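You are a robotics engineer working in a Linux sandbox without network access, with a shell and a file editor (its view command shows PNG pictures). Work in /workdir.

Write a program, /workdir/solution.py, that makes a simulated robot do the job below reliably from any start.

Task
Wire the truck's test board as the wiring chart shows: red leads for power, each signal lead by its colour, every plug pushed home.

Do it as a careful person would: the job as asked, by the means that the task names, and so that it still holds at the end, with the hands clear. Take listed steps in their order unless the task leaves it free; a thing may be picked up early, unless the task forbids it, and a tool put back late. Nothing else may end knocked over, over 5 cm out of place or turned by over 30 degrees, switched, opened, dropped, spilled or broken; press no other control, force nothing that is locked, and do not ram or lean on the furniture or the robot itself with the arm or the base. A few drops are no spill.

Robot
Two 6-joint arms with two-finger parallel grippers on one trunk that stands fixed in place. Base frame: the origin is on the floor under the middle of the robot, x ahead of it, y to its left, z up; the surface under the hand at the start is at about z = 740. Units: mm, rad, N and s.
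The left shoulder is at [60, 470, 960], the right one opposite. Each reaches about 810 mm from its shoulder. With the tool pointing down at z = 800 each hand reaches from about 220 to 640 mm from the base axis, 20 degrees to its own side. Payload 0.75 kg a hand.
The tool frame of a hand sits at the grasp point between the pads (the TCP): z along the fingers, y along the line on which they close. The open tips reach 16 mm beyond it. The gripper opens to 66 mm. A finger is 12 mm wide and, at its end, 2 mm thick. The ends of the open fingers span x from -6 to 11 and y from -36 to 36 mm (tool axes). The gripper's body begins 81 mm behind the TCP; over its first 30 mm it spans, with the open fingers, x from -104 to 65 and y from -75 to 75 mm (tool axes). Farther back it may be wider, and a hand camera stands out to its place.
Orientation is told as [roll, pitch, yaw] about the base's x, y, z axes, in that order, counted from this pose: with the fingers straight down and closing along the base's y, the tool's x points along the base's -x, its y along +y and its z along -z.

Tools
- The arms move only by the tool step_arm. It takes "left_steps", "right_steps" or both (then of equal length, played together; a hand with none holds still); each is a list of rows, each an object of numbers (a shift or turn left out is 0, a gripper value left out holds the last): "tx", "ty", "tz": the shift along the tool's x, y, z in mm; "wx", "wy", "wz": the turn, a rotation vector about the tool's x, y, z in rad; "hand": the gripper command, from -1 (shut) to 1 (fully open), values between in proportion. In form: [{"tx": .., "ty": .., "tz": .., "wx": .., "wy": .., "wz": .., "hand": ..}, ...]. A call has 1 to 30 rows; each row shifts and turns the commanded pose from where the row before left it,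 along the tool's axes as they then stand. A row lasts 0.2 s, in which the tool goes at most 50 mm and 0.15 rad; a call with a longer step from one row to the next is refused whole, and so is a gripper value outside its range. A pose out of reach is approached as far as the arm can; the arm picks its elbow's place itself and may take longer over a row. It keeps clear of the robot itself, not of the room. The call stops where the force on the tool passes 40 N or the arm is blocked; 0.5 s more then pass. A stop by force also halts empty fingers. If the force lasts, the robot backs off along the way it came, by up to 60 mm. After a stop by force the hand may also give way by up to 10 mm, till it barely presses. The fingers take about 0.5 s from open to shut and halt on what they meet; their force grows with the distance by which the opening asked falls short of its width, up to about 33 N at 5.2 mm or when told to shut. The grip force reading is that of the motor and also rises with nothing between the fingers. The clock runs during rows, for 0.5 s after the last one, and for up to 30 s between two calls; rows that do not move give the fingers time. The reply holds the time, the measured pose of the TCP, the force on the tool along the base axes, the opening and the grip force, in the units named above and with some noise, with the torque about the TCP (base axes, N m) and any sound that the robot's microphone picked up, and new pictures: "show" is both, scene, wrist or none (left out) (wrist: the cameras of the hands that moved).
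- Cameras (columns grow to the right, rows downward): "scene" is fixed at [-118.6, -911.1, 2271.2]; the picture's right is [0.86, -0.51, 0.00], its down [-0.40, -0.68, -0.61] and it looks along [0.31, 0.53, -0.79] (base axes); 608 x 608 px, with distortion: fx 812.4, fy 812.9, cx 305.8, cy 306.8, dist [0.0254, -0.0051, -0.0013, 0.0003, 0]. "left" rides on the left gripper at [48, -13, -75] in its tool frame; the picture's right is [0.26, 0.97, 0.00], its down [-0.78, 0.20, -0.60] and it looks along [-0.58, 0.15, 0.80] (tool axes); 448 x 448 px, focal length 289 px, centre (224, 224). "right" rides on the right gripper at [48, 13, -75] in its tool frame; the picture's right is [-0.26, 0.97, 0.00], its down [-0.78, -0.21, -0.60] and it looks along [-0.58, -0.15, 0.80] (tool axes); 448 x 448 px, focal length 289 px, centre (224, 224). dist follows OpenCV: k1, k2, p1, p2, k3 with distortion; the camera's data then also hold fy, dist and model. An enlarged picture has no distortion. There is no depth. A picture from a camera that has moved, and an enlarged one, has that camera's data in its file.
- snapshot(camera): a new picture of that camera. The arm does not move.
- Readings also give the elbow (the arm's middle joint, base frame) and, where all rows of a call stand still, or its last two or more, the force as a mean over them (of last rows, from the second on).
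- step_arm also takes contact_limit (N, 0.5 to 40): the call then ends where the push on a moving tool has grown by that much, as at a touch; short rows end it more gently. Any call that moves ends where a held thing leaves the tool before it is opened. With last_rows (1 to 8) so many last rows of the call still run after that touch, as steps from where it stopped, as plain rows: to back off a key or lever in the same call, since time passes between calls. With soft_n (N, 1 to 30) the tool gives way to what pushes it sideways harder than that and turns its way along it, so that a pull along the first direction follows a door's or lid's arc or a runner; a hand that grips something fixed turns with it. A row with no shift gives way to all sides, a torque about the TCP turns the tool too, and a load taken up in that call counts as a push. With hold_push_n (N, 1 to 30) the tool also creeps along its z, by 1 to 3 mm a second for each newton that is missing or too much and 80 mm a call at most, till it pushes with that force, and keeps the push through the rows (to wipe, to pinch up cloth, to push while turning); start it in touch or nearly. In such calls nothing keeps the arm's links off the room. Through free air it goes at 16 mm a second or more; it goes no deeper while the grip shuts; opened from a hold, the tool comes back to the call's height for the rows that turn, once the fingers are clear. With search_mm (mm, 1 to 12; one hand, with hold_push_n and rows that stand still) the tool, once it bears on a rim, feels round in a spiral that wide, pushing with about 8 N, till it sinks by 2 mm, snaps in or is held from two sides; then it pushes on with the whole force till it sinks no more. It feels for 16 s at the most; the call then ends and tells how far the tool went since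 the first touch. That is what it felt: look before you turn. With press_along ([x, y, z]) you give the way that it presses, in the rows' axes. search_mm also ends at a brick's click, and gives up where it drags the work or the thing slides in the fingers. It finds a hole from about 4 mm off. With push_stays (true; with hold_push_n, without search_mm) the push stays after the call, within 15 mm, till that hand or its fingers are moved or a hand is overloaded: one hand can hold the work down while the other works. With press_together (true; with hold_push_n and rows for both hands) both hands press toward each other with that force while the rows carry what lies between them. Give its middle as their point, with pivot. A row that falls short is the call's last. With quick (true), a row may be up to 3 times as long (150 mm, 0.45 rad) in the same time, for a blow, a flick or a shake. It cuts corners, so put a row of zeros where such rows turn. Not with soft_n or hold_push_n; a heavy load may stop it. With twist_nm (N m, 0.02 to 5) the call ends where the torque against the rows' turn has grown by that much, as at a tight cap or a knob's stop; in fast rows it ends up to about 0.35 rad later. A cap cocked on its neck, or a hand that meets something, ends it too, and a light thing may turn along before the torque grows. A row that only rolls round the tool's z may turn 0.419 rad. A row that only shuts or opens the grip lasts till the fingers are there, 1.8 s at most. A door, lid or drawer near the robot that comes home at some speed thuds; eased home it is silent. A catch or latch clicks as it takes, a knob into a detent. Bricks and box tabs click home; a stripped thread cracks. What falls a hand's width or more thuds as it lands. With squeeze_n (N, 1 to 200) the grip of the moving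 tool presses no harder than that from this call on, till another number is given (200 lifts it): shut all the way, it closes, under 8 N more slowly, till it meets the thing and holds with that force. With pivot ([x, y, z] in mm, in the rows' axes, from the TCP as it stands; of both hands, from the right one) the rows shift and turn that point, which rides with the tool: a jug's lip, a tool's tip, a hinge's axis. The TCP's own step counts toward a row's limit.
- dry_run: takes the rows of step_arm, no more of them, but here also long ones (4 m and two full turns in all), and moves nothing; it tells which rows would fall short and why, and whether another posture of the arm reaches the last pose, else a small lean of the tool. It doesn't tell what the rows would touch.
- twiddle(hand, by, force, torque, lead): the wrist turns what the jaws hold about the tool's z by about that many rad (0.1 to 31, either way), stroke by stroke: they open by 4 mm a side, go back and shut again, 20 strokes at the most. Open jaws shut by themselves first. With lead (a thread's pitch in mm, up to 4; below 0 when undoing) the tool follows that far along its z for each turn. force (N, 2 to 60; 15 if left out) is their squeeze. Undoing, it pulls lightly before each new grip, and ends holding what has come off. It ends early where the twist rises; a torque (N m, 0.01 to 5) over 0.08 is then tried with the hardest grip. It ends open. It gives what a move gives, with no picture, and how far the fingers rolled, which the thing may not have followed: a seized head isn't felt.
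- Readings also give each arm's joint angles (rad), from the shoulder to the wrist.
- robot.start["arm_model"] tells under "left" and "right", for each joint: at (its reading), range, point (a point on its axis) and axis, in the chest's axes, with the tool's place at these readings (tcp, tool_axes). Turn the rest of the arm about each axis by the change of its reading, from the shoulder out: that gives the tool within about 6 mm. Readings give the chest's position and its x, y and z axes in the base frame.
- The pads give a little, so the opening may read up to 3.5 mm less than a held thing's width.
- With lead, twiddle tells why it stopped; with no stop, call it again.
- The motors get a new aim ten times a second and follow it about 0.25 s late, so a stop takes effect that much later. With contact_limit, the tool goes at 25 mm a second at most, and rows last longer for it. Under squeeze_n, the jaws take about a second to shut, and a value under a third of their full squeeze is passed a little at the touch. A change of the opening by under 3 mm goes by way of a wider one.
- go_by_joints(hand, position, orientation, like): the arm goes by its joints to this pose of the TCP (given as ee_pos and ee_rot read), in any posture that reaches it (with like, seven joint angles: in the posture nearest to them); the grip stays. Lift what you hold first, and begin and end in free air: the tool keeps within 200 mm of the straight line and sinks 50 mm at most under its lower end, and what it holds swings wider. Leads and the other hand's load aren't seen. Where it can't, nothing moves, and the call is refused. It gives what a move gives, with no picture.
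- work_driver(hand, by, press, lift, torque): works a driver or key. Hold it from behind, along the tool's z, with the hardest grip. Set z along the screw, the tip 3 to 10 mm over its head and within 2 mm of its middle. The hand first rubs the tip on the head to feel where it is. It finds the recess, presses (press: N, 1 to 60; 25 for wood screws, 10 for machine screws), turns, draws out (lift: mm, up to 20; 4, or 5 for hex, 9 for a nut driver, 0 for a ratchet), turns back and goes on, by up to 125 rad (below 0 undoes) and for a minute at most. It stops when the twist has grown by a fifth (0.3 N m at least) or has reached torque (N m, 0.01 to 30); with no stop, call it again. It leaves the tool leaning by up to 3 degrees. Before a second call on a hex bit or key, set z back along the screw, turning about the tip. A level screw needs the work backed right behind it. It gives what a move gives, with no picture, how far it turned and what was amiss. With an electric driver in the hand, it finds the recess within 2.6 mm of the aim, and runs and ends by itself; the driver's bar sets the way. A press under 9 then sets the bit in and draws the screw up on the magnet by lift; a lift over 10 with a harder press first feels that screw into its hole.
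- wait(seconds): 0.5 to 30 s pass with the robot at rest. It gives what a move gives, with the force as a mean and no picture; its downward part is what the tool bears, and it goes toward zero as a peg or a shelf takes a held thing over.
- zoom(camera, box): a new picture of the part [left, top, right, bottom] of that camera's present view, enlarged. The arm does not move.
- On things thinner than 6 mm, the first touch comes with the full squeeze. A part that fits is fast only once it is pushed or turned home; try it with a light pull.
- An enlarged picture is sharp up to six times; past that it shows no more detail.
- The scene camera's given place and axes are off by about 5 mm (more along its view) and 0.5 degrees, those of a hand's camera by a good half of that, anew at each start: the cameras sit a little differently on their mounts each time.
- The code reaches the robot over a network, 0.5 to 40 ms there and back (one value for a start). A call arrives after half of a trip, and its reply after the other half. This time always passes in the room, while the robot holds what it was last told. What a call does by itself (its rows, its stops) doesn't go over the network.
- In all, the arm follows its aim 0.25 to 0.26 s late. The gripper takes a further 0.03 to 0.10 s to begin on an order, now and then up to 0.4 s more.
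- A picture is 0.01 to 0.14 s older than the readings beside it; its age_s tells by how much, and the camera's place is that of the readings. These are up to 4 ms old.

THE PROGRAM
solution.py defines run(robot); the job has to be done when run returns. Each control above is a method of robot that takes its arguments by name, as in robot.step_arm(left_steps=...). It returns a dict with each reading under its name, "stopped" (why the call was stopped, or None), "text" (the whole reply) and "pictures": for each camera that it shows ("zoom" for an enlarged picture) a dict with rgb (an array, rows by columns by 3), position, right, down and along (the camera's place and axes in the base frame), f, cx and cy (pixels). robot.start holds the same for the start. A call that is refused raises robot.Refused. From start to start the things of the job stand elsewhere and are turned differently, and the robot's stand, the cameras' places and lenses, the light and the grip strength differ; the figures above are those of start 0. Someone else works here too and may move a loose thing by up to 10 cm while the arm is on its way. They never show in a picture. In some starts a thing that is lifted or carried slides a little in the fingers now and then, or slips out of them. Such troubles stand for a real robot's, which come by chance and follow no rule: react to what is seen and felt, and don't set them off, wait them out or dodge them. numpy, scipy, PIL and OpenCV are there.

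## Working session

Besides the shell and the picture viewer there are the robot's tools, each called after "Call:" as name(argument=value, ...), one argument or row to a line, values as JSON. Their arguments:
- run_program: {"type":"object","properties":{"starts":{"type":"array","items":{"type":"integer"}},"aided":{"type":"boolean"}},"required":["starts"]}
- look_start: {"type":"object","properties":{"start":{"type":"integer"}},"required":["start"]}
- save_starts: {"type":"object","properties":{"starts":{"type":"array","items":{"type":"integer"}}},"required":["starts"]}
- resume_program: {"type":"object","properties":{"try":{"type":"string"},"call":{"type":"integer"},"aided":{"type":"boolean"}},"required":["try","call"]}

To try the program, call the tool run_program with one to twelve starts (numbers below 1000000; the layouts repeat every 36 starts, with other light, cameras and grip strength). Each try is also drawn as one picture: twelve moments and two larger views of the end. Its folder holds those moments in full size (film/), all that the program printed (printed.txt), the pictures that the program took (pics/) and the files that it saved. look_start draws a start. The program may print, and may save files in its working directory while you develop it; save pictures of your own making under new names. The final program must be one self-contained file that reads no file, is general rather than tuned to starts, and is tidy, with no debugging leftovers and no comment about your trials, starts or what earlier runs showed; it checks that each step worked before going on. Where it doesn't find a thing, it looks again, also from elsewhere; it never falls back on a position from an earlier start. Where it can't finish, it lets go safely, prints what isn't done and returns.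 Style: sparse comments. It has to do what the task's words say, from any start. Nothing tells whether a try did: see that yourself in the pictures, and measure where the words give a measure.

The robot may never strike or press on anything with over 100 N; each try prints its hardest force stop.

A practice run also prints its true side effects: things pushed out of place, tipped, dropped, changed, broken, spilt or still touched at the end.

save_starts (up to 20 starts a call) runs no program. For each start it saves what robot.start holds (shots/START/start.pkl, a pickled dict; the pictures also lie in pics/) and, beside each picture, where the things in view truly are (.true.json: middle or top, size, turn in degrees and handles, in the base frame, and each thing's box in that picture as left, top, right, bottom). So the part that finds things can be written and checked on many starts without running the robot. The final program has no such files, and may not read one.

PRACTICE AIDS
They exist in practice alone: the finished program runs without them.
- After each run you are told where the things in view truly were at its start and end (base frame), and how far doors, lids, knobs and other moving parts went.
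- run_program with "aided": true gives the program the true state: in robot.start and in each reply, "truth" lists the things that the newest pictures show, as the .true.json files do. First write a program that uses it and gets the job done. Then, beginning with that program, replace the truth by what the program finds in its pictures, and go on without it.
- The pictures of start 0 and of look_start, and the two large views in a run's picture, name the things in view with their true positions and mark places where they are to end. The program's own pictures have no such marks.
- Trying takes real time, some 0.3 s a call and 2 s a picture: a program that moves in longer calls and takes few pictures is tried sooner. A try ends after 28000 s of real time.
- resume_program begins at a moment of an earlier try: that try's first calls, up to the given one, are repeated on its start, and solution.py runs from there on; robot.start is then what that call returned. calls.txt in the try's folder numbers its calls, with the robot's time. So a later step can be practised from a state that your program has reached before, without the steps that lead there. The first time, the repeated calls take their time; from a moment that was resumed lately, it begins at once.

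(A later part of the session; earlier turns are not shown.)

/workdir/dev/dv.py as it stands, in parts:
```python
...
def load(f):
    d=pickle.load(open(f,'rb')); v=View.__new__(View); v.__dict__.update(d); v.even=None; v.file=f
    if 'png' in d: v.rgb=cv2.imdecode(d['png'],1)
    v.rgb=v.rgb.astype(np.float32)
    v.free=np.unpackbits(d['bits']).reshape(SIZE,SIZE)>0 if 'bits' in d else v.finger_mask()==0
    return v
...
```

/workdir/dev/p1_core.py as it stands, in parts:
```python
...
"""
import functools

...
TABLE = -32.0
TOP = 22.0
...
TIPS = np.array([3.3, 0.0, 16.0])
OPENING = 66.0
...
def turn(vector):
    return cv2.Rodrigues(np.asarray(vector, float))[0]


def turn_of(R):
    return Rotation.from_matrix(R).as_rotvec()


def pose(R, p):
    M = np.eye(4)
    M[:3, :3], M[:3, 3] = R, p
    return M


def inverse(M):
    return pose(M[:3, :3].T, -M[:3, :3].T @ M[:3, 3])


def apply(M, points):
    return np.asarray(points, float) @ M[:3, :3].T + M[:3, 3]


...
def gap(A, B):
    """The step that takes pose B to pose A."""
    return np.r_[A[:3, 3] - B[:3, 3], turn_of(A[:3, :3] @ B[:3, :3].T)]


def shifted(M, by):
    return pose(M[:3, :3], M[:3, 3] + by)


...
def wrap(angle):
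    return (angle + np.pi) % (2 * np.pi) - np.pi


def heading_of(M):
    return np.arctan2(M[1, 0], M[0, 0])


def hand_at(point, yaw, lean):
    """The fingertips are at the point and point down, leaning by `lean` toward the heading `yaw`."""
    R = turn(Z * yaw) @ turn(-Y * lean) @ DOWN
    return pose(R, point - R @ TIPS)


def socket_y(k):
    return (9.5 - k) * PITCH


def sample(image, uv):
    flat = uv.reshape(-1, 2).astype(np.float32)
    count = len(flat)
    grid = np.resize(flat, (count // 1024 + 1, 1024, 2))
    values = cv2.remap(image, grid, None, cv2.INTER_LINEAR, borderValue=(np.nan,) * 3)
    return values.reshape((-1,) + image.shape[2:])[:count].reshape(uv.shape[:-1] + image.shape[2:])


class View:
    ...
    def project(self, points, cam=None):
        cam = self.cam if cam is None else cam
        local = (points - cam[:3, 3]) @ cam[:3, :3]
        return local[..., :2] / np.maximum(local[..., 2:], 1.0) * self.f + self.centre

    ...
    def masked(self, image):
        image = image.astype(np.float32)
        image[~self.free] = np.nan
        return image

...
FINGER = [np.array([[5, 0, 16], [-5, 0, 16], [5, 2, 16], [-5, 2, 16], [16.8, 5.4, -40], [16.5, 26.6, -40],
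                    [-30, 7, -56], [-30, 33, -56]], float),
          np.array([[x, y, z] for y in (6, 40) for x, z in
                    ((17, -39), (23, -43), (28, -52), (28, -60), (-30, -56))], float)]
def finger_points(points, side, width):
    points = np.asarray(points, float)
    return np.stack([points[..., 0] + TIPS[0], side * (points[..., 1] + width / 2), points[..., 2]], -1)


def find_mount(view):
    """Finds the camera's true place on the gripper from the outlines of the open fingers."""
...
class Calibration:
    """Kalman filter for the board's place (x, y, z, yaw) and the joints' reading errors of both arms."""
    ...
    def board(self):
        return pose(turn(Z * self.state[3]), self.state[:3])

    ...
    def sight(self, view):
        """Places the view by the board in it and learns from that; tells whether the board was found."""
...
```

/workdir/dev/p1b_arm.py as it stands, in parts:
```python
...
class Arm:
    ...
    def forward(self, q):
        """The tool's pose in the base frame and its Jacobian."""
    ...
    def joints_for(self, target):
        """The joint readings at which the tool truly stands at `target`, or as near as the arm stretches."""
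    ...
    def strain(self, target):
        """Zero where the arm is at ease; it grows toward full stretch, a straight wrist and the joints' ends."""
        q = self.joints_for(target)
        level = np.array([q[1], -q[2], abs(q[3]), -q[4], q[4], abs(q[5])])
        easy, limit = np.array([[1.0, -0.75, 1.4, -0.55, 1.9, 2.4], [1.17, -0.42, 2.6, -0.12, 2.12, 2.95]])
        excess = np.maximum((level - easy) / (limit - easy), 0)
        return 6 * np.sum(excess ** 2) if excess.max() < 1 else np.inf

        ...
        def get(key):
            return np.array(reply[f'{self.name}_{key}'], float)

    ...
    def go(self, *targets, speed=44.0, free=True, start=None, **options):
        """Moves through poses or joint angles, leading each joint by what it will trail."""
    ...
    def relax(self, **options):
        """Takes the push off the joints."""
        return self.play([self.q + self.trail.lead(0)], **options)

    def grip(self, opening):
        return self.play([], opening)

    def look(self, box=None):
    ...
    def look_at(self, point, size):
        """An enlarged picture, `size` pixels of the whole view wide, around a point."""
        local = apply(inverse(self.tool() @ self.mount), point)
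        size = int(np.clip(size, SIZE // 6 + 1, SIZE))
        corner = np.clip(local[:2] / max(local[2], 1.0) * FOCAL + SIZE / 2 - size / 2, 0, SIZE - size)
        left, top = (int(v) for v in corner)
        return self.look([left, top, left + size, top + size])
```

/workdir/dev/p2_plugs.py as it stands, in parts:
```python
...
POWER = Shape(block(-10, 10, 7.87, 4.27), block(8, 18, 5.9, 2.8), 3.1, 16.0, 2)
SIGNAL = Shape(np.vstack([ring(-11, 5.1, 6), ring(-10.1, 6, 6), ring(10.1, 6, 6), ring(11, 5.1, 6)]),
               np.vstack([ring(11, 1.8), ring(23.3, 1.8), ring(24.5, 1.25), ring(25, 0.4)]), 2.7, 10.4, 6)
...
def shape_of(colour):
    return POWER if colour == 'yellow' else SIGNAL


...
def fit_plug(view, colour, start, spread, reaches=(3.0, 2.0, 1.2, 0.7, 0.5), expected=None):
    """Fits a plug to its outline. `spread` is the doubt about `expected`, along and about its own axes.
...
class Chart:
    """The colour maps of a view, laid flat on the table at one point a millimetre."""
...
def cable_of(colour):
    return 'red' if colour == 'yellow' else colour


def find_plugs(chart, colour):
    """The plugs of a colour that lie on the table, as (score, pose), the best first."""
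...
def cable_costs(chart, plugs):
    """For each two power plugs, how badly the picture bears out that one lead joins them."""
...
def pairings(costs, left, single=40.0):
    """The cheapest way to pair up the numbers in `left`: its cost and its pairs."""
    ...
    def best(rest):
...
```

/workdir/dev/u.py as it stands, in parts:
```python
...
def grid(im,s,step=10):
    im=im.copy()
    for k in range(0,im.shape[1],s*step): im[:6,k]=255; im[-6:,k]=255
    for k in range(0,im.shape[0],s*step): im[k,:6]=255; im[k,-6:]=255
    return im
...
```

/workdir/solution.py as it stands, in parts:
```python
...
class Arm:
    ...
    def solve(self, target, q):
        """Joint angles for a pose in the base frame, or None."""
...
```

View /workdir/out/m.png

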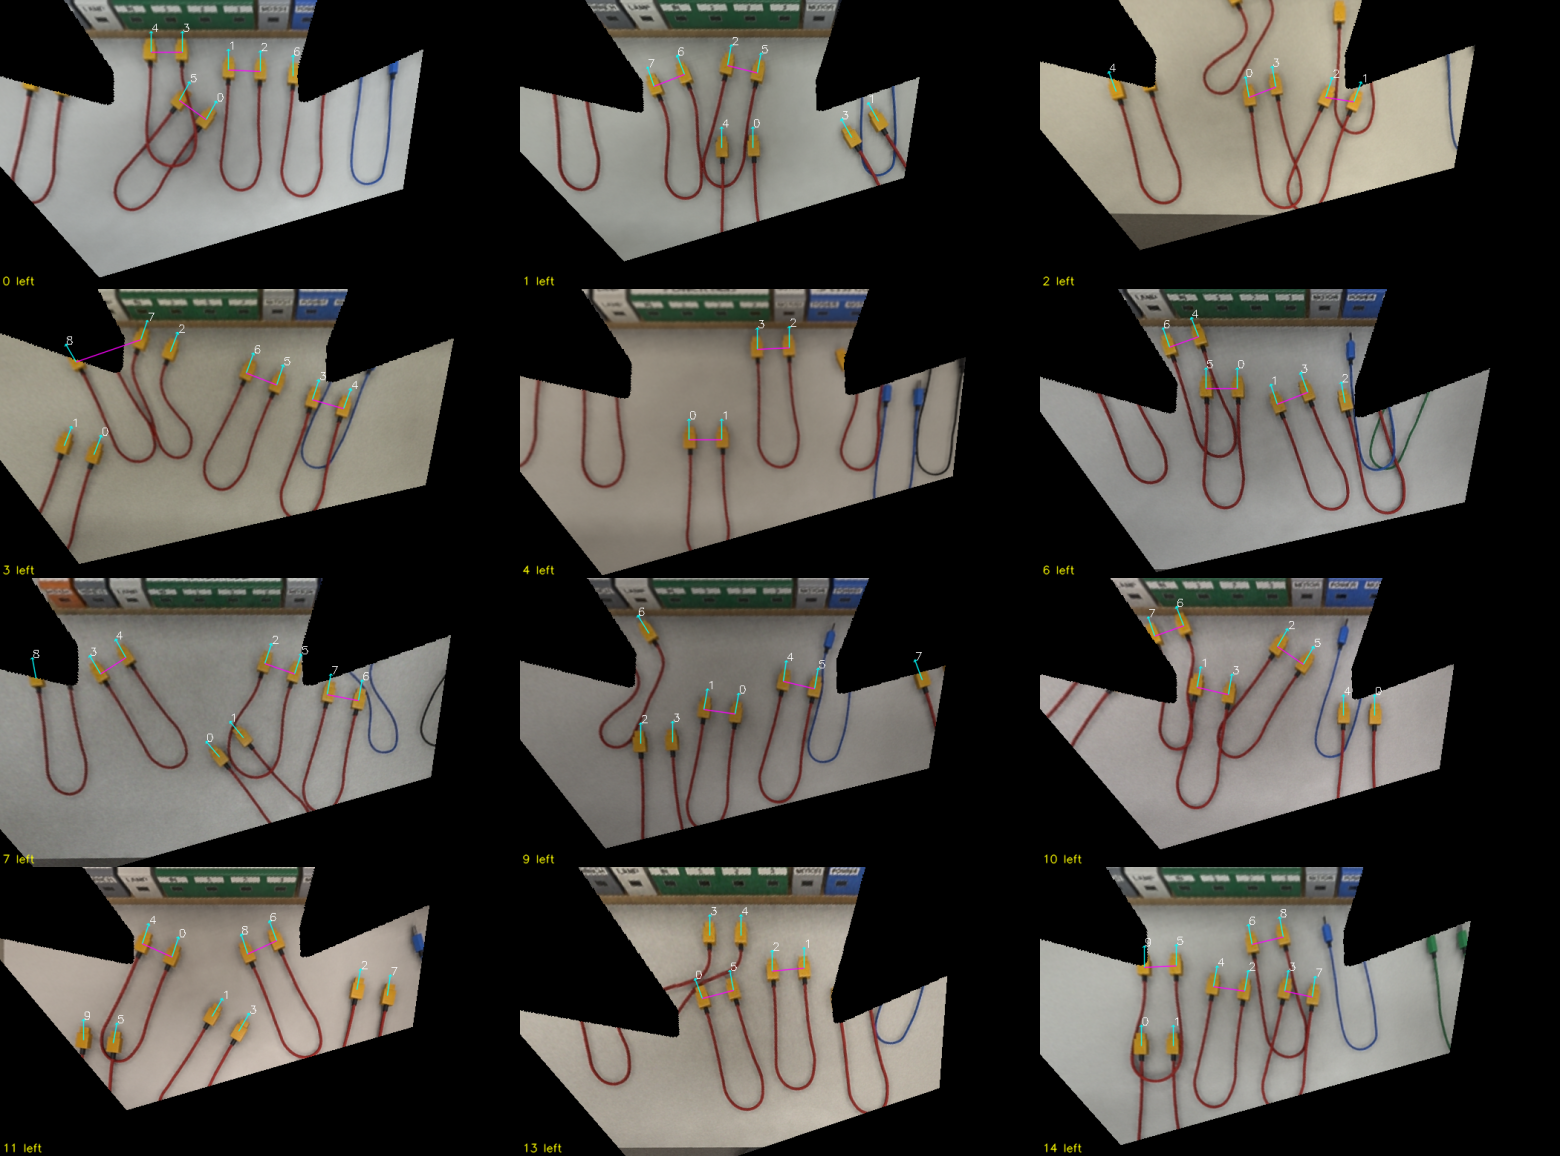

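```bash
cd /workdir && tail -n 26 runs/014_start0/printed.txt | cut -c1-200; tail -n 8 runs/012_start0/printed.txt | cut -c1-200
```

```text
snap
(3, 0, 0) [ 7.61 -0.38  0.32] [-4.71, 2.94, 0.26] [-0.07, -0.08, -0.02] [ -4.   6. -12.   3.   3.  -8.] [-0.21 -0.7  -1.69 -0.25 -0.85 -0.01]
(6, 0, 0) [ 7.75 -0.38  0.19] [-9.7, 6.43, 2.4] [-0.02, -0.09, 0.05] [ -8.   8. -14.   1.  -8.  -9.] [-0.17 -0.57 -3.12 -0.42 -1.93 -0.06]
(9, 0, 0) [ 7.81 -0.52  0.12] [-13.87, 9.01, 5.52] [0.03, -0.08, 0.04] [-12.  13. -22.   0. -10. -12.] [-0.36  0.31 -3.83 -0.48 -2.72 -0.03]
(4, 5, 0) [ 7.69 -0.39  0.19] [-3.52, 1.04, 7.04] [0.07, 0.0, 0.08] [-12.  -1.   2.   0.  -6.  -4.] [-0.6   3.35  0.99  0.05 -0.33 -0.05]
(4, 10, 0) [ 7.63 -0.36  0.3 ] [1.47, -3.99, 2.66] [-0.01, 0.03, 0.03] [-18.  -5.   9.   2.  -1.  -6.] [-1.33  2.14  2.1  -0.05  0.91 -0.03]
(4, 0, 0) [ 7.49 -0.34  0.38] [-3.93, 2.55, -1.71] [-0.08, -0.03, -0.02] [ -5.   9. -16.   2.   3.  -2.] [-0.13 -1.7  -2.05 -0.33 -0.81 -0.01]
(4, -6, 0) [ 7.61 -0.36  0.21] [-8.11, 7.33, 1.37] [0.01, -0.04, -0.03] [  4.  14. -24.  -4.  -4.   0.] [ 0.69 -1.11 -3.28 -0.19 -1.98  0.03]
(4, -12, 0) [ 7.64 -0.3  -0.13] [-16.68, 13.06, 7.89] [0.01, -0.01, 0.03] [ 11.  18. -30.  -6. -13.   5.] [ 0.58  0.78 -4.74 -0.4  -3.65 -0.03]
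(4, 0, 0) [ 7.69 -0.21 -0.13] [-9.46, 6.08, 10.78] [0.12, 0.05, 0.17] [ -5.   0.   3.  -9. -20.  -2.] [-0.13  4.04 -0.58 -0.06 -1.77 -0.11]
(4, 0, 5) [ 7.49 -0.22  0.07] [-5.25, 3.13, 4.28] [0.06, -0.08, 0.08] [-5. -8. -0. -5. -9. -0.] [-0.2   1.39 -0.71 -0.07 -0.93 -0.05]
(4, 0, 10) [ 7.38 -0.23  0.25] [-0.89, -0.04, -0.78] [-0.03, -0.05, 0.02] [ -4. -17.  -1.  -2.  -1.  -4.] [-0.29 -0.5  -0.4  -0.14 -0.07 -0.03]
(4, 0, 0) [ 7.58 -0.23  0.05] [-5.78, 3.09, 4.58] [0.06, 0.08, 0.09] [ -4.   2.  -1. -12. -16.   4.] [-0.38  1.38 -0.86 -0.21 -1.06 -0.06]
(4, 0, -5) [ 7.7  -0.23 -0.01] [-11.42, 7.24, 7.71] [0.08, 0.07, 0.13] [ -4.  12.  -2. -14. -22.   5.] [-0.28  1.93 -2.28 -0.35 -2.23 -0.09]
(4, 0, -10) [ 7.92 -0.31 -0.26] [-17.37, 10.93, 14.58] [0.2, 0.03, 0.19] [ -4.  21.  -2. -15. -30.   6.] [-0.47  4.56 -2.57 -0.3  -3.29 -0.1 ]
(4, 0, 0) [ 7.72 -0.27 -0.16] [-10.71, 6.33, 9.56] [0.05, -0.05, 0.07] [ -4.   3.  -4.  -5. -11.  -2.] [-0.53  3.28 -1.22 -0.17 -1.83 -0.05]
(7, 7, 7) [ 7.86 -0.16  0.22] [-3.02, -1.39, 2.8] [0.09, -0.02, 0.1] [-16. -16.   9.  -9.  -9.   0.] [-1.54  1.3   0.36 -0.28 -0.06 -0.06]
(11, 14, 14) [ 7.28 -0.24  0.4 ] [5.62, -9.12, -6.79] [-0.04, 0.06, -0.06] [-28. -27.   7. -12.   6.  11.] [-2.44 -2.08  1.37 -0.46  1.83  0.04]
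(2, 0, 0) [ 7.31 -0.06  0.34] [0.63, -1.44, -4.87] [-0.01, 0.09, 0.02] [  1.   6.  -8. -13.   2.  12.] [-0.44 -2.57 -1.09 -0.34  0.06 -0.02]
0 [10.74 -1.55] 3.3609457822822635
1 [1.08 1.21] 12.211210472895477
2 [5.63 1.54] 5.143359640545195
3 [ 8.02 -3.38] 5.7553635376475585
4 [ 4.8  -2.51] 6.577893422396667
5 [16.01  0.34] 6.444282961176502
pull 13 [ 7.89 -0.27  0.46] [-11.98, 6.35, 9.37] None
pull 9 [ 7.86 -0.33  0.45] [-6.66, 2.98, 10.27] None
pull 5 [ 7.63 -0.15  0.73] [1.29, -2.05, 5.67] None
pull 1 [7.27 0.07 0.77] [7.29, -5.49, 2.58] None
pull -3 [5.98 0.97 0.81] [12.67, -8.86, -0.62] None
pull -7 [-5.68  3.65 -3.25] [4.36, -3.55, -0.41] pop
 held out 0.91 [ 3.94  0.09 13.52] [-0.4   0.93  1.38] w 14.8
['stopped', 'text', 'clock', 'left_ee_pos', 'left_ee_rot', 'left_contact_force', 'left_mean force', 'left_wrist_torque', 'left_grip_width', 'left_grip_force', 'left_joint angles', 'left_elbow', 'right
```

```bash
cd /workdir && cat > dev/p3_task.py <<'E'


# ---------------------------------------------------------------- the job

WIRING = [('purple', 11, 12), ('blue', 14, 17), ('black', 10, 13), ('green', 15, 18), ('orange', 16, 19),
          ('yellow', 7, 9), ('yellow', 6, 8), ('yellow', 2, 4), ('yellow', 1, 5), ('yellow', 0, 3)]
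LEANS = np.radians(np.arange(5, 51, 5))
TALL = 75.0
HOVER = 50.0
CARRY = 35.0
BULK = np.array([(x, y, z) for x in (-104, -60, -20, 20, 65) for y in (-75, -38, 0, 38, 75) for z in (-81, -111)], float)


def seat(shape, socket, depth=None):
    """The pose of a plug whose tip is so deep in a socket; pushed home if no depth is given."""
    return pose(np.eye(3), (-shape.shoulder if depth is None else depth - shape.tip, socket_y(socket), 0))


def grasp_of(shape, lean, turned=False):
    """The pose of the hand in the frame of a plug that lies on the table."""
    along = (0 if shape is POWER else 2) - 24 * np.tan(max(0.33 - lean, 0))
    return hand_at(np.array([along, 0, 5 * np.sin(lean) - shape.rest - 0.5]), np.pi * turned, lean)


def backed(hand, by):
    return shifted(hand, -by * hand[:3, 2])


def raised(hand, level=CARRY):
    return shifted(hand, max(level - apply(hand, TIPS)[2], 0) * Z)


def crowding(hand, opening):
    """Zero where the gripper is well clear of the board, infinite where it would touch."""
    blade = FINGER[0][:4] + np.linspace(0, 1, 5)[:, None, None] * (FINGER[0][[4, 6, 5, 7]] - FINGER[0][:4])
    fingers = np.vstack([finger_points(blade.reshape(-1, 3), side, opening) for side in (1, -1)])
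    x, _, z = apply(hand, fingers).T
    room = np.maximum(-x, z - TOP).min()
    x, _, z = apply(hand, BULK).T
    body = min(np.maximum(-x, z - TOP).min(), np.maximum(35 - x, z - TALL).min(), z.min() - TABLE)
    return np.inf if min(room, body - 4) < 0 else max(3 - room, 0) + max(15 - body, 0) / 3


def alike(A, B):
    return np.linalg.norm((A - B)[:2, 3]) < 8 and abs(wrap(heading_of(A) - heading_of(B))) < 0.4


class Job:
    def __init__(self, robot):
        self.calibration = Calibration()
        self.arms = [Arm(robot, name, self.calibration) for name in ('left', 'right')]
        self.home, self.parked, self.leads = set(), set(), []

    def park(self, arm):
        if arm not in self.parked:
            arm.go(raised(arm.tool(), 80), hand_at(np.array([-240, arm.side * 380, 230]), 0, 0), opening=OPENING)
            self.parked.add(arm)

    def make_room(self, arm):
        for other in self.arms:
            if other is not arm:
                self.park(other)
        self.parked.discard(arm)

    def find_board(self):
        for arm in self.arms:
            arm.mount = find_mount(arm.look([60, 100, 388, 428]))[0]
        for x, y, lean in ((-170, 150, 0.25), (-120, 200, 0.25), (-230, 120, 0.3)):
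            seen = []
            for arm in self.arms:
                arm.go(hand_at(np.array([x, arm.side * y, 210]), -0.26 * arm.side, lean))
                view = arm.look()
                seen.append(self.calibration.sight(view) and self.calibration.sight(arm.look([112, 112, 336, 336])))
                chart = Chart(view, (-110, view.cam[1, 3]), (100, 200), TABLE)
                white = np.nanmedian(sample(view.masked(view.rgb), view.project(chart.grid[::4, ::4])), (0, 1))
                arm.cast = white / white.mean()
                dump(view, 'board')  #D
            if all(seen):
                return True
        return False

    def survey(self, y):
        """Charts the table around y from two pictures, so that the fingers hide nothing."""
        arm = self.arms[0 if y > 0 else 1]
        self.make_room(arm)
        arm.go(raised(arm.tool(), 80), hand_at(np.array([-255, y, 290]), -0.26 * arm.side, -0.13), opening=0, rest=1)
        shut = arm.look()
        arm.grip(OPENING)
        view = arm.look()
        self.calibration.sight(view)
        behind = shut.free & ~cv2.erode(view.free.astype(np.uint8), np.ones((9, 9))).astype(bool)
        both = shut.free & view.free
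        view.rgb[behind] = shut.rgb[behind] * np.median(view.rgb[both]) / np.median(shut.rgb[both])
        view.free |= shut.free
        return Chart(view, (-175, y), (225, 370), TABLE + 4)

    def ease(self, arm, hand, opening):
        return arm.strain(hand) + crowding(hand, opening)

    def lift_cost(self, arm, shape, plug, grasp):
        hand = plug @ grasp
        return self.ease(arm, hand, shape.width + 12) + arm.strain(backed(hand, HOVER)) / 2

    def direct(self, shape, plug, socket):
        """The easiest way to take a plug straight to its socket: cost, arm and grasp."""
        options = [(np.inf, None, None)]
        for arm in self.arms:
            for lean in LEANS:
                grasp = grasp_of(shape, lean)
                hand = seat(shape, socket) @ grasp
                cost = 2 * arm.strain(hand) + crowding(hand, shape.width) + ((lean - 0.55) / 0.3) ** 2
                if cost < np.inf:
                    cost += arm.strain(raised(shifted(hand, -35 * X))) + self.lift_cost(arm, shape, plug, grasp)
                    options.append((cost, arm, grasp))
        return min(options, key=lambda option: option[0])

    def plan(self, shape, plug, socket):
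        """Cost, arm and grasp for a plug, and where to lay it down if it can't go straight to its socket."""
        options = [self.direct(shape, plug, socket) + (None,)]
        if options[0][0] < 12:
            return options[0]
        lifts = [(self.lift_cost(arm, shape, plug, grasp), arm, grasp) for arm in self.arms for turned in (False, True)
                 for grasp in (grasp_of(shape, lean, turned) for lean in LEANS[::2])]
        for x in (-90, -150):
            for aside in (0, -70, 70, -140, 140):
                for heading in (0, -0.9, 0.9):
                    place = pose(turn(Z * heading), (x, socket_y(socket) + aside, TABLE + shape.rest))
                    onward = 8 + self.direct(shape, place, socket)[0] + abs(aside) / 70 + abs(heading)
                    options += [(onward + cost + self.lift_cost(arm, shape, place, grasp), arm, grasp, place)
                                for cost, arm, grasp in lifts if onward + cost < options[0][0]]
                    options = [min(options, key=lambda option: option[0])]
        return options[0]

    def locate(self, arm, colour, plug):
        """Finds a plug again from close by; None if it has gone."""
        shape = shape_of(colour)
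        view = arm.look()
        self.calibration.sight(view)
        found = find_plugs(Chart(view, plug[:2, 3], (65, 65), TABLE + shape.rest), colour)
        found = [(np.linalg.norm((M - plug)[:2, 3]) - 20 * score, k) + (M,) for k, (score, M) in enumerate(found)]
        found = [hit for hit in found if np.linalg.norm((hit[2] - plug)[:2, 3]) < 22]
        if not found:
            dump(view, 'gone', plugs=[(colour, plug)])  #D
            return None
        spread = (3, 3, 1, 0.15, 0.1, 0.2)
        plug, share = fit_plug(view, colour, min(found)[2], spread)
        dump(view, 'hover', plugs=[(colour, plug)])  #D
        note(' hover %.2f' % share, plug[:3, 3], np.degrees(turn_of(plug[:3, :3])))  #D
        return plug

    def holds(self, arm, shape):
        return shape.width - 2.2 < arm.width < shape.width + 2.0

    def refit(self, arm, colour, held, spread, view=None):
        """The plug's pose in the tool's frame, measured anew."""
        if view is None:
            view = arm.look_at(apply(arm.tool() @ held, 4 * X), 170)
        tool = view.cam @ inverse(arm.mount)
        plug, share = fit_plug(view, colour, tool @ held, spread)
        dump(view, 'held', plugs=[(colour, plug)])  #D
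        change = gap(inverse(tool) @ plug, held)  #D
        note(' held %.2f' % share, (inverse(tool) @ plug)[:3, 3], change[:3], np.degrees(change[3:]), arm.width)  #D
        return inverse(tool) @ plug

    def let_go(self, arm, shape):
        arm.relax()
        arm.grip(shape.width + 11)
        arm.go(backed(arm.tool(), 40))

    def pick(self, arm, colour, plug, grasp):
        """Takes a plug off the table; returns its pose in the tool's frame, or None."""
        shape = shape_of(colour)
        self.make_room(arm)
        hover = backed(plug @ grasp, HOVER)
        arm.go(raised(hover, 60), hover, opening=shape.width + 13, rest=1)
        plug = self.locate(arm, colour, plug)
        if plug is None:
            return None
        plug = pose(turn(Z * heading_of(plug)), (*plug[:2, 3], TABLE + shape.rest))
        hand = plug @ grasp
        arm.go(backed(hand, 14), hand, speed=18, free=False)
        note(' down', gap(arm.tool(), hand)[:3], arm.force)  #D
        held = inverse(arm.tool()) @ plug
        arm.grip(0)
        if not self.holds(arm, shape):
            note(' bad grip', arm.width)  #D
            dump(arm.look(), 'badgrip')  #D
            self.let_go(arm, shape)
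            return None
        held = pose(inverse(grasp)[:3, :3], held[:3, 3] * [1, 0, 1])
        if shape is SIGNAL and arm.width < 11.1:
            held[:3, :3] = held[:3, :3] @ turn(X * np.pi / 6)
        arm.go(shifted(arm.tool(), [-8 * (plug[0, 3] > -50), 0, 25]), speed=20)
        return self.refit(arm, colour, held, (2, 0.7, 2, 0.2, 0.1, 0.04))

    def lay_down(self, arm, shape, place, grasp):
        hand = place @ grasp
        arm.go(raised(arm.tool()), raised(hand), speed=35)
        arm.go(shifted(hand, 1.5 * Z), speed=18, free=False)
        self.let_go(arm, shape)

    def insert(self, arm, colour, socket, held):
        """Carries the held plug to its socket and pushes it in till it snaps home."""
        shape = shape_of(colour)

        def hand(depth):
            unrolled = held[:3, :3] @ turn(X * np.arctan2(held[1, 2], held[1, 1])) if shape is SIGNAL else held[:3, :3]
            return seat(shape, socket, depth) @ inverse(pose(unrolled, held[:3, 3]))

        def tip():
            return apply(arm.tool() @ held, shape.tip * X) - socket_y(socket) * Y

        arm.go(raised(arm.tool()), raised(hand(-30)), hand(-20), hand(-12), speed=35, rest=1)
        if not self.holds(arm, shape):
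            note(' dropped', arm.width)  #D
            return False
        view = arm.look()
        seen = self.calibration.sight(view)
        dump(view, 'front', plugs=[(colour, arm.tool() @ held)])  #D
        note(' front', seen, '%.2f' % view.share, tip(), arm.q)  #D
        view = arm.look_at(seat(shape, socket, -4)[:3, 3], 190)
        seen = self.calibration.sight(view)
        note(' zoom', seen, '%.2f' % getattr(view, 'share', 0), tip())  #D
        held = self.refit(arm, colour, held, (1, 0.5, 1, 0.1, 0.05, 0.02), view)
        depth = shape.tip - shape.shoulder
        for attempt in range(8):
            near, inside = arm.joints_for(hand(-4)), arm.joints_for(hand(5))
            run_up = near - np.where(inside > near, 0.008, -0.008)
            arm.go(hand(-8), run_up, near, hand(-2.5), speed=6)
            note(' pre', tip())  #D
            arm.go(run_up, near, inside, speed=5, free=False)
            note(' try', tip(), arm.force)  #D
            if tip()[0] < 2 and shape is SIGNAL:
                dump(arm.look_at(seat(shape, socket, 0)[:3, 3], 190), 'miss', plugs=[(colour, arm.tool() @ held)])  #D
                continue
            arm.heard.clear()
            for push in np.arange(10, depth + 13, 4.0):
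                if push - tip()[0] > (17 if tip()[0] > 2.5 else 13):
                    break
                arm.go(hand(push), start=arm.joints_for(hand(push - 4)), speed=5, free=False)
                note(' push', push, tip(), arm.force, arm.heard[-1])  #D
                if any('snap' in sound for sound in arm.heard):
                    return True
            dump(arm.look_at(seat(shape, socket, 0)[:3, 3], 190), 'stuck', plugs=[(colour, arm.tool() @ held)])  #D
        return False

    def fetch(self, colour, plug, socket):
        shape = shape_of(colour)
        cost, arm, grasp, place = self.plan(shape, plug, socket)
        note('plan', colour, socket, plug[:2, 3], '%.0f deg' % np.degrees(heading_of(plug)), 'cost %.1f' % cost, arm and arm.name, None if grasp is None else '%.0f' % np.degrees(np.arccos(-grasp[2, 2])), None if place is None else place[:2, 3])  #D
        held = None if arm is None else self.pick(arm, colour, plug, grasp)
        if held is None:
            return
        if place is not None:
            self.lay_down(arm, shape, place, grasp)
        elif self.insert(arm, colour, socket, held):
            self.home.add(socket)
            self.leads = [tuple(seat(shape, socket) if alike(M, plug) else M for M in lead) for lead in self.leads]
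            self.let_go(arm, shape)
        else:
            arm.go(shifted(arm.tool(), -30 * X))
            self.lay_down(arm, shape, pose(np.eye(3), (-70, socket_y(socket), TABLE + shape.rest)), grasp)

    def pair_up(self, chart, plugs):
        """Which power plugs share a lead, by their cables and by what was known before."""
        costs = cable_costs(chart, plugs)
        for i, j in itertools.permutations(range(len(plugs)), 2):
            known = any(alike(plugs[i], A) and alike(plugs[j], B) for lead in self.leads for A, B in (lead, lead[::-1]))
            along, across, _ = apply(inverse(plugs[i]), plugs[j][:3, 3])
            abreast = abs(along) < 8 and 34 < abs(across) < 50 and plugs[i][:3, 0] @ plugs[j][:3, 0] > 0.96
            costs[i, j] -= 30 if known else 15 if abreast and plugs[i][2, 3] + plugs[j][2, 3] < TABLE * 1.5 else 0
        pairs = pairings(costs, range(len(plugs)))[1]
        self.leads = [(plugs[i], plugs[j]) for i, j in pairs]
        note(' pairs', [(i, j, round(costs[i, j])) for i, j in pairs])  #D
        return pairs

    def choose(self, chart, colour, sockets):
        """The next plug for a lead and its socket, or None."""
        shape = shape_of(colour)
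        loose = [M for _, M in find_plugs(chart, colour)]
        free = [k for k in sockets if k not in self.home]
        if shape is SIGNAL:
            loose = loose[:len(free)]
            leads = [loose] if loose else []
        else:
            begun = [seat(shape, k) for k in sockets if k in self.home]
            pairs = self.pair_up(chart, loose + begun)
            leads = [[loose[i] for i in pair if i < len(loose)] for pair in pairs
                     if not begun or len(loose) in pair]
        dump(chart.view, 'survey_' + colour, plugs=[(colour, M) for M in loose], pairs=self.leads if shape is POWER else [], home=set(self.home))  #D
        options = []
        for lead in leads:
            lead = sorted(lead, key=lambda M: -M[1, 3])
            for plug, socket in zip(lead, free):
                cost = min(self.direct(shape, plug, socket)[0], 15) + abs(plug[1, 3] - socket_y(socket)) / 40
                options.append((cost, plug, socket))
        return min(options, key=lambda option: option[0])[1:] if options else None

    def wire(self, colour, sockets):
        middle = (socket_y(sockets[0]) + socket_y(sockets[1])) / 2
        shifts = itertools.cycle((0, -120, 120))
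        y = np.sign(middle) * 215
        for _ in range(7):
            if self.home.issuperset(sockets):
                return True
            choice = self.choose(self.survey(y), colour, sockets)
            if choice is None:
                note('none found', colour)  #D
                y = np.sign(middle) * 215 + next(shifts)
            else:
                self.fetch(colour, *choice)
        return self.home.issuperset(sockets)


def run(robot):
    cv2.setNumThreads(1)
    robot = Rec(robot)  #D
    job = Job(robot)
    robot.job = job  #D
    if not job.find_board():
        print('Not done: the board was not found.')
        return
    for colour, *sockets in WIRING:
        if not job.wire(colour, sockets):
            print(f'Not done: the {cable_of(colour)} lead between sockets {sockets[0] + 1} and {sockets[1] + 1}.')
        robot.save()  #D
    dump(job.survey(215).view, 'end')  #D
    dump(job.survey(-215).view, 'end')  #D
    for arm in job.arms:
        job.park(arm)
    robot.save(True)  #D
E
sed -i 's/^import functools$/import functools\nimport itertools/' dev/p1_core.py
cat > dev/dbg.py <<'E'


# ---- debugging aids
import pickle, time
np.set_printoptions(precision=1, suppress=True, linewidth=200)
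_count = [0]; _clock = [0.0]; _notes = open('notes.txt', 'w'); _truth = [None]
Arm.moves = []
def note(*a):
    print('%4.0f v%d' % (_clock[0], _count[0]), *a, file=_notes, flush=True)
def dump(view, tag, **more):
    _count[0] += 1
    d = dict(png=cv2.imencode('.png', np.clip(view.rgb, 0, 255).astype(np.uint8))[1], bits=np.packbits(view.free), f=view.f, centre=view.centre, cam=view.cam, mount=view.mount, cast=view.cast,
             width=view.width, name=view.arm.name, tag=tag, truth=_truth[0], board=view.arm.calibration.board(), q=view.arm.q, tool=view.arm.tool(), **more)
    pickle.dump(d, open('v%04d_%s.pkl' % (_count[0], tag), 'wb'))

class Rec:
    def __init__(self, robot):
        self.robot, self.start, self.Refused, self.log, self.t0 = robot, robot.start, robot.Refused, [], time.time()
    def __getattr__(self, name):
        def call(**kw):
            t = time.time(); r = getattr(self.robot, name)(**kw)
            _clock[0] = r.get('clock', _clock[0]); _truth[0] = r.get('truth', _truth[0])
            if r.get('heard') and r['heard'] != 'snap': note('HEARD', r['heard'])
            self.log.append((name, kw, {k: v for k, v in r.items() if k not in ('pictures', 'text', 'truth')}, time.time() - t))
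            return r
        return call
    def save(self, end=False):
        pickle.dump(({k: v for k, v in self.start.items() if k != 'pictures'}, self.log, Arm.moves), open('log.pkl', 'wb'))
        if end: print('real %.0f s, cpu %.0f s, sim %.0f s, %d calls, home %d' % (time.time() - self.t0, time.process_time(), _clock[0], len(self.log), len(self.job.home)))
E
cat > dev/build.sh <<'E'
#!/bin/bash
cd /workdir
if [ "$1" = final ]; then cat dev/p1_core.py dev/p1b_arm.py dev/p2_plugs.py dev/p3_task.py | grep -v '#D$' > solution.py
else cat dev/p1_core.py dev/p1b_arm.py dev/p2_plugs.py dev/p3_task.py dev/dbg.py $@ > solution.py; fi
python3 -m py_compile solution.py && wc -l solution.py
E
chmod +x dev/build.sh; dev/build.sh
cat > dev/n5.py <<'E'
from dv import *
import time
class Rb: pass
r=Rb(); r.start=pickle.load(open('shots/0/start.pkl','rb')); j=Job(r)
for org in ((530,-10,0),(602,84,0),(588,-111,0),(485,-67,0),(579,101,.08),(579,101,-.08)):
    j.calibration.state[[0,1,3]]=org; out=[]
    for k in range(20):
        sh=POWER if k<10 else SIGNAL
        c,a,g=j.direct(sh,pose(np.eye(3),(-90,socket_y(k),TABLE+sh.rest)),k)
        out.append('--' if a is None else '%s%.0f:%.0f'%(a.name[0],np.degrees(np.arccos(-g[2,2])),c))
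    print(org,*out)
    t=time.time(); p=j.plan(SIGNAL,pose(np.eye(3),(-90,-450,TABLE+5)),11); print('   ',p[0],p[1].name,None if p[3] is None else p[3][:2,3],time.time()-t, [a.strain(hand_at(np.array([-255,a.side*y,290]),-.26*a.side,-.13)) for a in j.arms for y in (95,215,335)], [a.strain(hand_at(np.array([-240, a.side * 380, 230]), 0, 0)) for a in j.arms])
E
python3 dev/n5.py
```

```text
1201 solution.py
(530, -10, 0) l10:2 l10:2 l10:2 l15:1 l20:1 l25:0 l30:0 l30:0 l30:0 l40:1 r35:0 r30:0 r30:0 r30:0 r20:1 r15:1 r15:1 r10:2 r10:2 r10:2
    3.477700553535553 right None 0.0071811676025390625 [np.float64(0.0), np.float64(0.0), np.float64(0.0), np.float64(0.0), np.float64(0.0), np.float64(0.0)] [np.float64(0.0), np.float64(0.0)]
(602, 84, 0) l15:1 l15:1 l15:1 l15:1 l15:1 l20:1 l20:0 l25:0 l30:0 l30:0 l45:2 -- -- r45:2 r30:0 r30:0 r25:0 r20:0 r20:1 r15:1Traceback (most recent call last):
  File "/workdir/dev/n5.py", line 12, in <module>
    t=time.time(); p=j.plan(SIGNAL,pose(np.eye(3),(-90,-450,TABLE+5)),11); print('   ',p[0],p[1].name,None if p[3] is None else p[3][:2,3],time.time()-t, [a.strain(hand_at(np.array([-255,a.side*y,290]),-.26*a.side,-.13)) for a in j.arms for y in (95,215,335)], [a.strain(hand_at(np.array([-240, a.side * 380, 230]), 0, 0)) for a in j.arms])
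                                                                                            ^^^^^^^^^
AttributeError: 'NoneType' object has no attribute 'name'
```

```bash
cd /workdir && cat > dev/n6.py <<'E'
from dv import *
class Rb: pass
r=Rb(); r.start=pickle.load(open('shots/0/start.pkl','rb')); j=Job(r); a=j.arms[0]
j.calibration.state[[0,1]]=0
print('max socket-face x reachable by left arm (strain<3 / strain<inf), by y and lean; roll 0, 20, 35')
for roll in (0,20,35):
  print('roll',roll)
  for y in (100,60,30,0,-30):
    row=[]
    for lean in (30,40,45,50,55,60):
        g=grasp_of(SIGNAL,np.radians(lean)); res=[]
        S=np.array([a.strain(pose(turn(X*-np.radians(roll)),(x-11,y,0))@g) for x in range(450,680,2)]); xs=np.arange(450,680,2)
        row.append('%d:%3d/%3d'%(lean,xs[S<3].max(initial=0),xs[S<np.inf].max(initial=0)))
    print('%4d'%y,*row,sep='  ')
E
python3 dev/n6.py; python3 - <<'E'
import json,glob,collections,numpy as np
names=collections.Counter()
for k in (2,5,8,12,13,20,22,23,28,30,18):
    T={}
    for f in glob.glob(f'/workdir/shots/{k}/pics/*.true.json'):
        for t in json.load(open(f))['things']:
            names[t['name']]+=1
print(names)
E
```

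```text
max socket-face x reachable by left arm (strain<3 / strain<inf), by y and lean; roll 0, 20, 35
roll 0
 100  30:626/636  40:650/660  45:658/668  50:662/676  55:664/678  60:664/678
  60  30:590/600  40:612/624  45:620/632  50:624/638  55:626/642  60:624/640
  30  30:558/570  40:580/592  45:588/600  50:590/606  55:592/608  60:588/606
   0  30:522/534  40:542/556  45:548/564  50:550/568  55:550/568  60:544/566
 -30  30:476/490  40:496/512  45:500/518  50:502/522  55:498/520  60:488/514
roll 20
 100  30:668/676  40:678/678  45:678/678  50:678/678  55:678/678  60:678/678
  60  30:640/650  40:656/668  45:658/674  50:658/678  55:658/676  60:652/672
  30  30:616/626  40:632/644  45:634/650  50:634/652  55:632/650  60:624/644
   0  30:590/600  40:604/616  45:606/620  50:606/620  55:600/618  60:590/610
 -30  30:558/570  40:570/584  45:572/586  50:568/586  55:560/580  60:548/570
roll 35
 100  30:678/678  40:  0/678  45:  0/630  50:  0/678  55:  0/616  60:  0/602
  60  30:658/670  40:  0/678  45:  0/678  50:  0/678  55:  0/678  60:  0/678
  30  30:636/650  40:  0/666  45:  0/668  50:  0/668  55:  0/666  60:  0/658
   0  30:612/628  40:  0/642  45:  0/644  50:  0/642  55:  0/636  60:  0/626
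 -30  30:584/602  40:  0/614  45:576/614  50:584/612  55:  0/604  60:  0/592
Counter({'power plug': 321, 'red power lead': 165, 'black signal lead': 33, 'black signal plug': 9})
```

```bash
cd /workdir && cat > dev/n7.py <<'E'
from dv import *
import json
V=pickle.load(open('out/vstart.pkl','rb')); B={}
for s in range(36):
    T=[]
    for f in glob.glob(f'shots/{s}/pics/*.true.json'): T+=[t['centre'][:2] for t in json.load(open(f))['things'] if t['name']=='power plug']
    T=np.unique(np.array(T),axis=0); P=[]
    for v in V[s]:
        if getattr(v,'share',0)<.45: continue
        v.even=None
        P+=[apply(M,[-.5,0,0])[:2] for sc,M in find_plugs(Chart(v,(-140,v.cam[1,3]),(200,350),TABLE+4.3),'yellow') if sc>1.25]
    if len(P)<2: print(s,'few'); continue
    P=np.array(P); best=(1e9,)
    for yaw in np.arange(-.15,.15,.004):
        R=turn(Z*yaw)[:2,:2]; Q=P@R.T
        for t in T:
          for q in Q[:3]:
            d=np.linalg.norm((Q+t-q)[:,None]-T,axis=2); c=np.minimum(d.min(1),12).mean()
            if c<best[0]: best=(c,yaw,np.median(T[d.argmin(1)]-Q,0))
    c,yaw,o=best; B[s]=(o[0],o[1],yaw)
    S=np.array([turn(Z*yaw)[:2,:2]@[0,socket_y(k)]+o for k in range(10)]); lim=568+np.abs(S[:,1])*1.3; k=np.argmax(S[:,0]-lim)
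    print(s,len(P),'%.1f'%c,o.round(),'%.1f'%np.degrees(yaw),'worst power',k,S[k].round(),'margin %.0f'%(lim-S[:,0])[k])
pickle.dump(B,open('out/boards.pkl','wb'))
E
python3 dev/n7.py
```

```text
Traceback (most recent call last):
  File "/workdir/dev/n7.py", line 11, in <module>
    P+=[apply(M,[-.5,0,0])[:2] for sc,M in find_plugs(Chart(v,(-140,v.cam[1,3]),(200,350),TABLE+4.3),'yellow') if sc>1.25]
                                                      ~~~~~^^^^^^^^^^^^^^^^^^^^^^^^^^^^^^^^^^^^^^^^^
  File "/workdir/dev/p2_plugs.py", line 127, in __init__
    even = sample(view.masked(view.balanced()), view.project(self.grid))
                              ~~~~~~~~~~~~~^^
  File "/workdir/dev/p1_core.py", line 154, in balanced
    rgb = self.rgb / self.cast
                     ^^^^^^^^^
AttributeError: 'View' object has no attribute 'cast'
```

```bash
cd /workdir && sed -i 's/        v.even=None$/        v.even=None; g=np.stack(np.meshgrid(np.arange(-200,-10,5.),np.arange(-400,400,5.),[TABLE]),-1); w=np.nanmedian(sample(v.masked(v.rgb),v.project(g)).reshape(-1,3),0); v.cast=np.float32(w\/w.mean())/' dev/n7.py && python3 dev/n7.py
```

```text
0 7 0.8 [533. -10.] -0.1 worst power 9 [533.  11.] margin 49
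1 10 1.0 [532. -60.] -0.1 worst power 8 [532.   3.] margin 39
2 few
3 8 1.9 [533. -10.] -0.1 worst power 9 [533.  11.] margin 49
4 5 2.3 [536. -10.] 0.3 worst power 9 [536.  11.] margin 47
5 few
6 8 1.2 [533. -10.] 0.1 worst power 9 [533.  11.] margin 49
7 10 1.1 [531. -10.] -0.3 worst power 9 [532.  11.] margin 50
8 7 1.2 [582. -61.] -0.3 worst power 8 [583.   2.] margin -12
9 8 1.1 [531. -61.] -0.6 worst power 8 [532.   2.] margin 39
10 9 1.3 [531. -11.] -0.3 worst power 9 [532.  10.] margin 50
11 12 1.0 [534.  -9.] 0.1 worst power 9 [534.  12.] margin 50
12 6 1.2 [584.  89.] 0.1 worst power 9 [583. 110.] margin 127
13 6 1.0 [ 582. -110.] -0.3 worst power 7 [582.  -5.] margin -8
14 11 2.4 [531. -11.] -0.6 worst power 9 [531.  10.] margin 50
15 10 2.2 [532. -11.] -0.6 worst power 9 [532.  10.] margin 49
16 12 1.2 [532. -11.] -0.1 worst power 9 [532.  10.] margin 49
17 12 0.7 [533. -10.] -0.1 worst power 9 [533.  11.] margin 50
18 9 0.5 [484. -60.] 0.1 worst power 8 [484.   3.] margin 88
19 8 1.2 [534. -10.] 0.1 worst power 9 [534.  11.] margin 49
20 few
21 10 4.7 [531. -15.] -1.5 worst power 9 [531.   6.] margin 45
22 11 4.6 [583.  89.] -0.6 worst power 9 [583. 110.] margin 129
23 few
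24 2 0.3 [575. 258.] 2.4 worst power 9 [574. 279.] margin 357
25 few
26 9 1.4 [535. -11.] 0.3 worst power 9 [535.  10.] margin 47
27 7 0.6 [533. -10.] 0.1 worst power 9 [533.  11.] margin 49
28 7 0.8 [581. -60.] -0.1 worst power 8 [581.   3.] margin -9
29 11 1.8 [536. -10.] 0.6 worst power 9 [535.  11.] margin 47
30 7 0.8 [581. -61.] -0.3 worst power 8 [582.   2.] margin -10
31 5 1.4 [534. -10.] 0.1 worst power 9 [534.  11.] margin 49
32 9 1.0 [484. -10.] 0.1 worst power 9 [484.  11.] margin 99
33 13 3.6 [526. -12.] -1.9 worst power 9 [527.   9.] margin 53
34 7 0.8 [534. -60.] 0.3 worst power 8 [533.   3.] margin 39
35 few
```

```bash
cd /workdir && cat > dev/n6.py <<'E'
from dv import *
np.set_printoptions(precision=3)
class Rb: pass
r=Rb(); r.start=pickle.load(open('shots/0/start.pkl','rb')); j=Job(r); a=j.arms[0]
j.calibration.state[[0,1]]=(583,3)
for lean in (40,45,50,55):
  for back,yaw,roll,pitch in ((0,0,0,0),(5,0,0,0),(5,3,0,0),(5,3,2,0)):
    g=shifted(grasp_of(POWER,np.radians(lean)),-back*X); T=pose(turn(Z*-np.radians(yaw))@turn(X*-np.radians(roll)),(0,0,0))@shifted(g,-10*X)
    q=a.joints_for(T); J=a.forward(q)[1]; print(lean,back,yaw,roll,q,'dq/10mm',np.linalg.solve(J,[10,0,0,0,0,0]),'tau/15N',J[0]*15/1000)
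E
python3 dev/n6.py
```

```text
40 0 0 0 [ 0.892  1.281  0.461 -0.63   1.015  1.127] dq/10mm [-0.013  0.077 -0.157  0.033  0.057 -0.067] tau/15N [-7.005 -1.65  -1.921 -1.76  -0.986 -0.   ]
40 5 0 0 [ 0.898  1.247  0.53  -0.645  0.99   1.158] dq/10mm [-0.013  0.061 -0.124  0.029  0.043 -0.057] tau/15N [-7.005 -1.637 -2.002 -1.757 -0.922 -0.   ]
40 5 3 0 [ 0.89   1.196  0.634 -0.648  0.912  1.139] dq/10mm [-0.013  0.047 -0.096  0.027  0.031 -0.05 ] tau/15N [-6.987 -1.654 -2.169 -1.698 -0.818  0.   ]
40 5 3 2 [ 0.883  1.166  0.695 -0.647  0.859  1.17 ] dq/10mm [-0.013  0.042 -0.085  0.027  0.027 -0.048] tau/15N [-6.98  -1.668 -2.272 -1.647 -0.751 -0.   ]
45 0 0 0 [ 0.91   1.224  0.618 -0.78   0.918  1.279] dq/10mm [-0.013  0.047 -0.097  0.03   0.026 -0.055] tau/15N [-7.005 -1.616 -2.039 -1.612 -0.609  0.   ]
45 5 0 0 [ 0.917  1.202  0.664 -0.794  0.906  1.306] dq/10mm [-0.013  0.042 -0.086  0.028  0.022 -0.052] tau/15N [-7.005 -1.602 -2.083 -1.609 -0.555 -0.   ]
45 5 3 0 [ 0.908  1.159  0.751 -0.806  0.833  1.294] dq/10mm [-0.014  0.036 -0.074  0.028  0.017 -0.049] tau/15N [-6.986 -1.621 -2.226 -1.537 -0.427  0.   ]
45 5 3 2 [ 0.902  1.137  0.798 -0.812  0.788  1.332] dq/10mm [-0.014  0.033 -0.069  0.029  0.015 -0.049] tau/15N [-6.98  -1.634 -2.306 -1.486 -0.35   0.   ]
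50 0 0 0 [ 0.928  1.199  0.716 -0.937  0.864  1.433] dq/10mm [-0.014  0.037 -0.077  0.029  0.013 -0.052] tau/15N [-7.005 -1.584 -2.065 -1.451 -0.264 -0.   ]
50 5 0 0 [ 0.935  1.181  0.753 -0.952  0.858  1.459] dq/10mm [-0.014  0.034 -0.071  0.027  0.011 -0.05 ] tau/15N [-7.005 -1.569 -2.093 -1.448 -0.216 -0.   ]
50 5 3 0 [ 0.925  1.142  0.835 -0.977  0.787  1.461] dq/10mm [-0.014  0.03  -0.063  0.029  0.008 -0.048] tau/15N [-6.985 -1.591 -2.228 -1.365 -0.055 -0.   ]
50 5 3 2 [ 0.919  1.124  0.873 -0.99   0.749  1.506] dq/10mm [-0.014  0.029 -0.06   0.03   0.007 -0.049] tau/15N [-6.979 -1.602 -2.293 -1.316  0.031 -0.   ]
55 0 0 0 [ 0.944  1.192  0.783 -1.099  0.84   1.588] dq/10mm [-0.014  0.032 -0.067  0.027  0.004 -0.049] tau/15N [-7.005 -1.555 -2.045 -1.28   0.029 -0.   ]
55 5 0 0 [ 0.951  1.177  0.815 -1.112  0.839  1.612] dq/10mm [-0.014  0.03  -0.063  0.026  0.003 -0.047] tau/15N [-7.005 -1.54  -2.065 -1.277  0.07   0.   ]
55 5 3 0 [ 0.941  1.138  0.895 -1.152  0.769  1.631] dq/10mm [-0.014  0.027 -0.056  0.027  0.    -0.046] tau/15N [-6.984 -1.563 -2.196 -1.185  0.26   0.   ]
55 5 3 2 [ 0.936  1.123  0.927 -1.172  0.739  1.682] dq/10mm [-0.014  0.026 -0.054  0.028 -0.001 -0.047] tau/15N [-6.979 -1.574 -2.25  -1.14   0.346  0.   ]
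```

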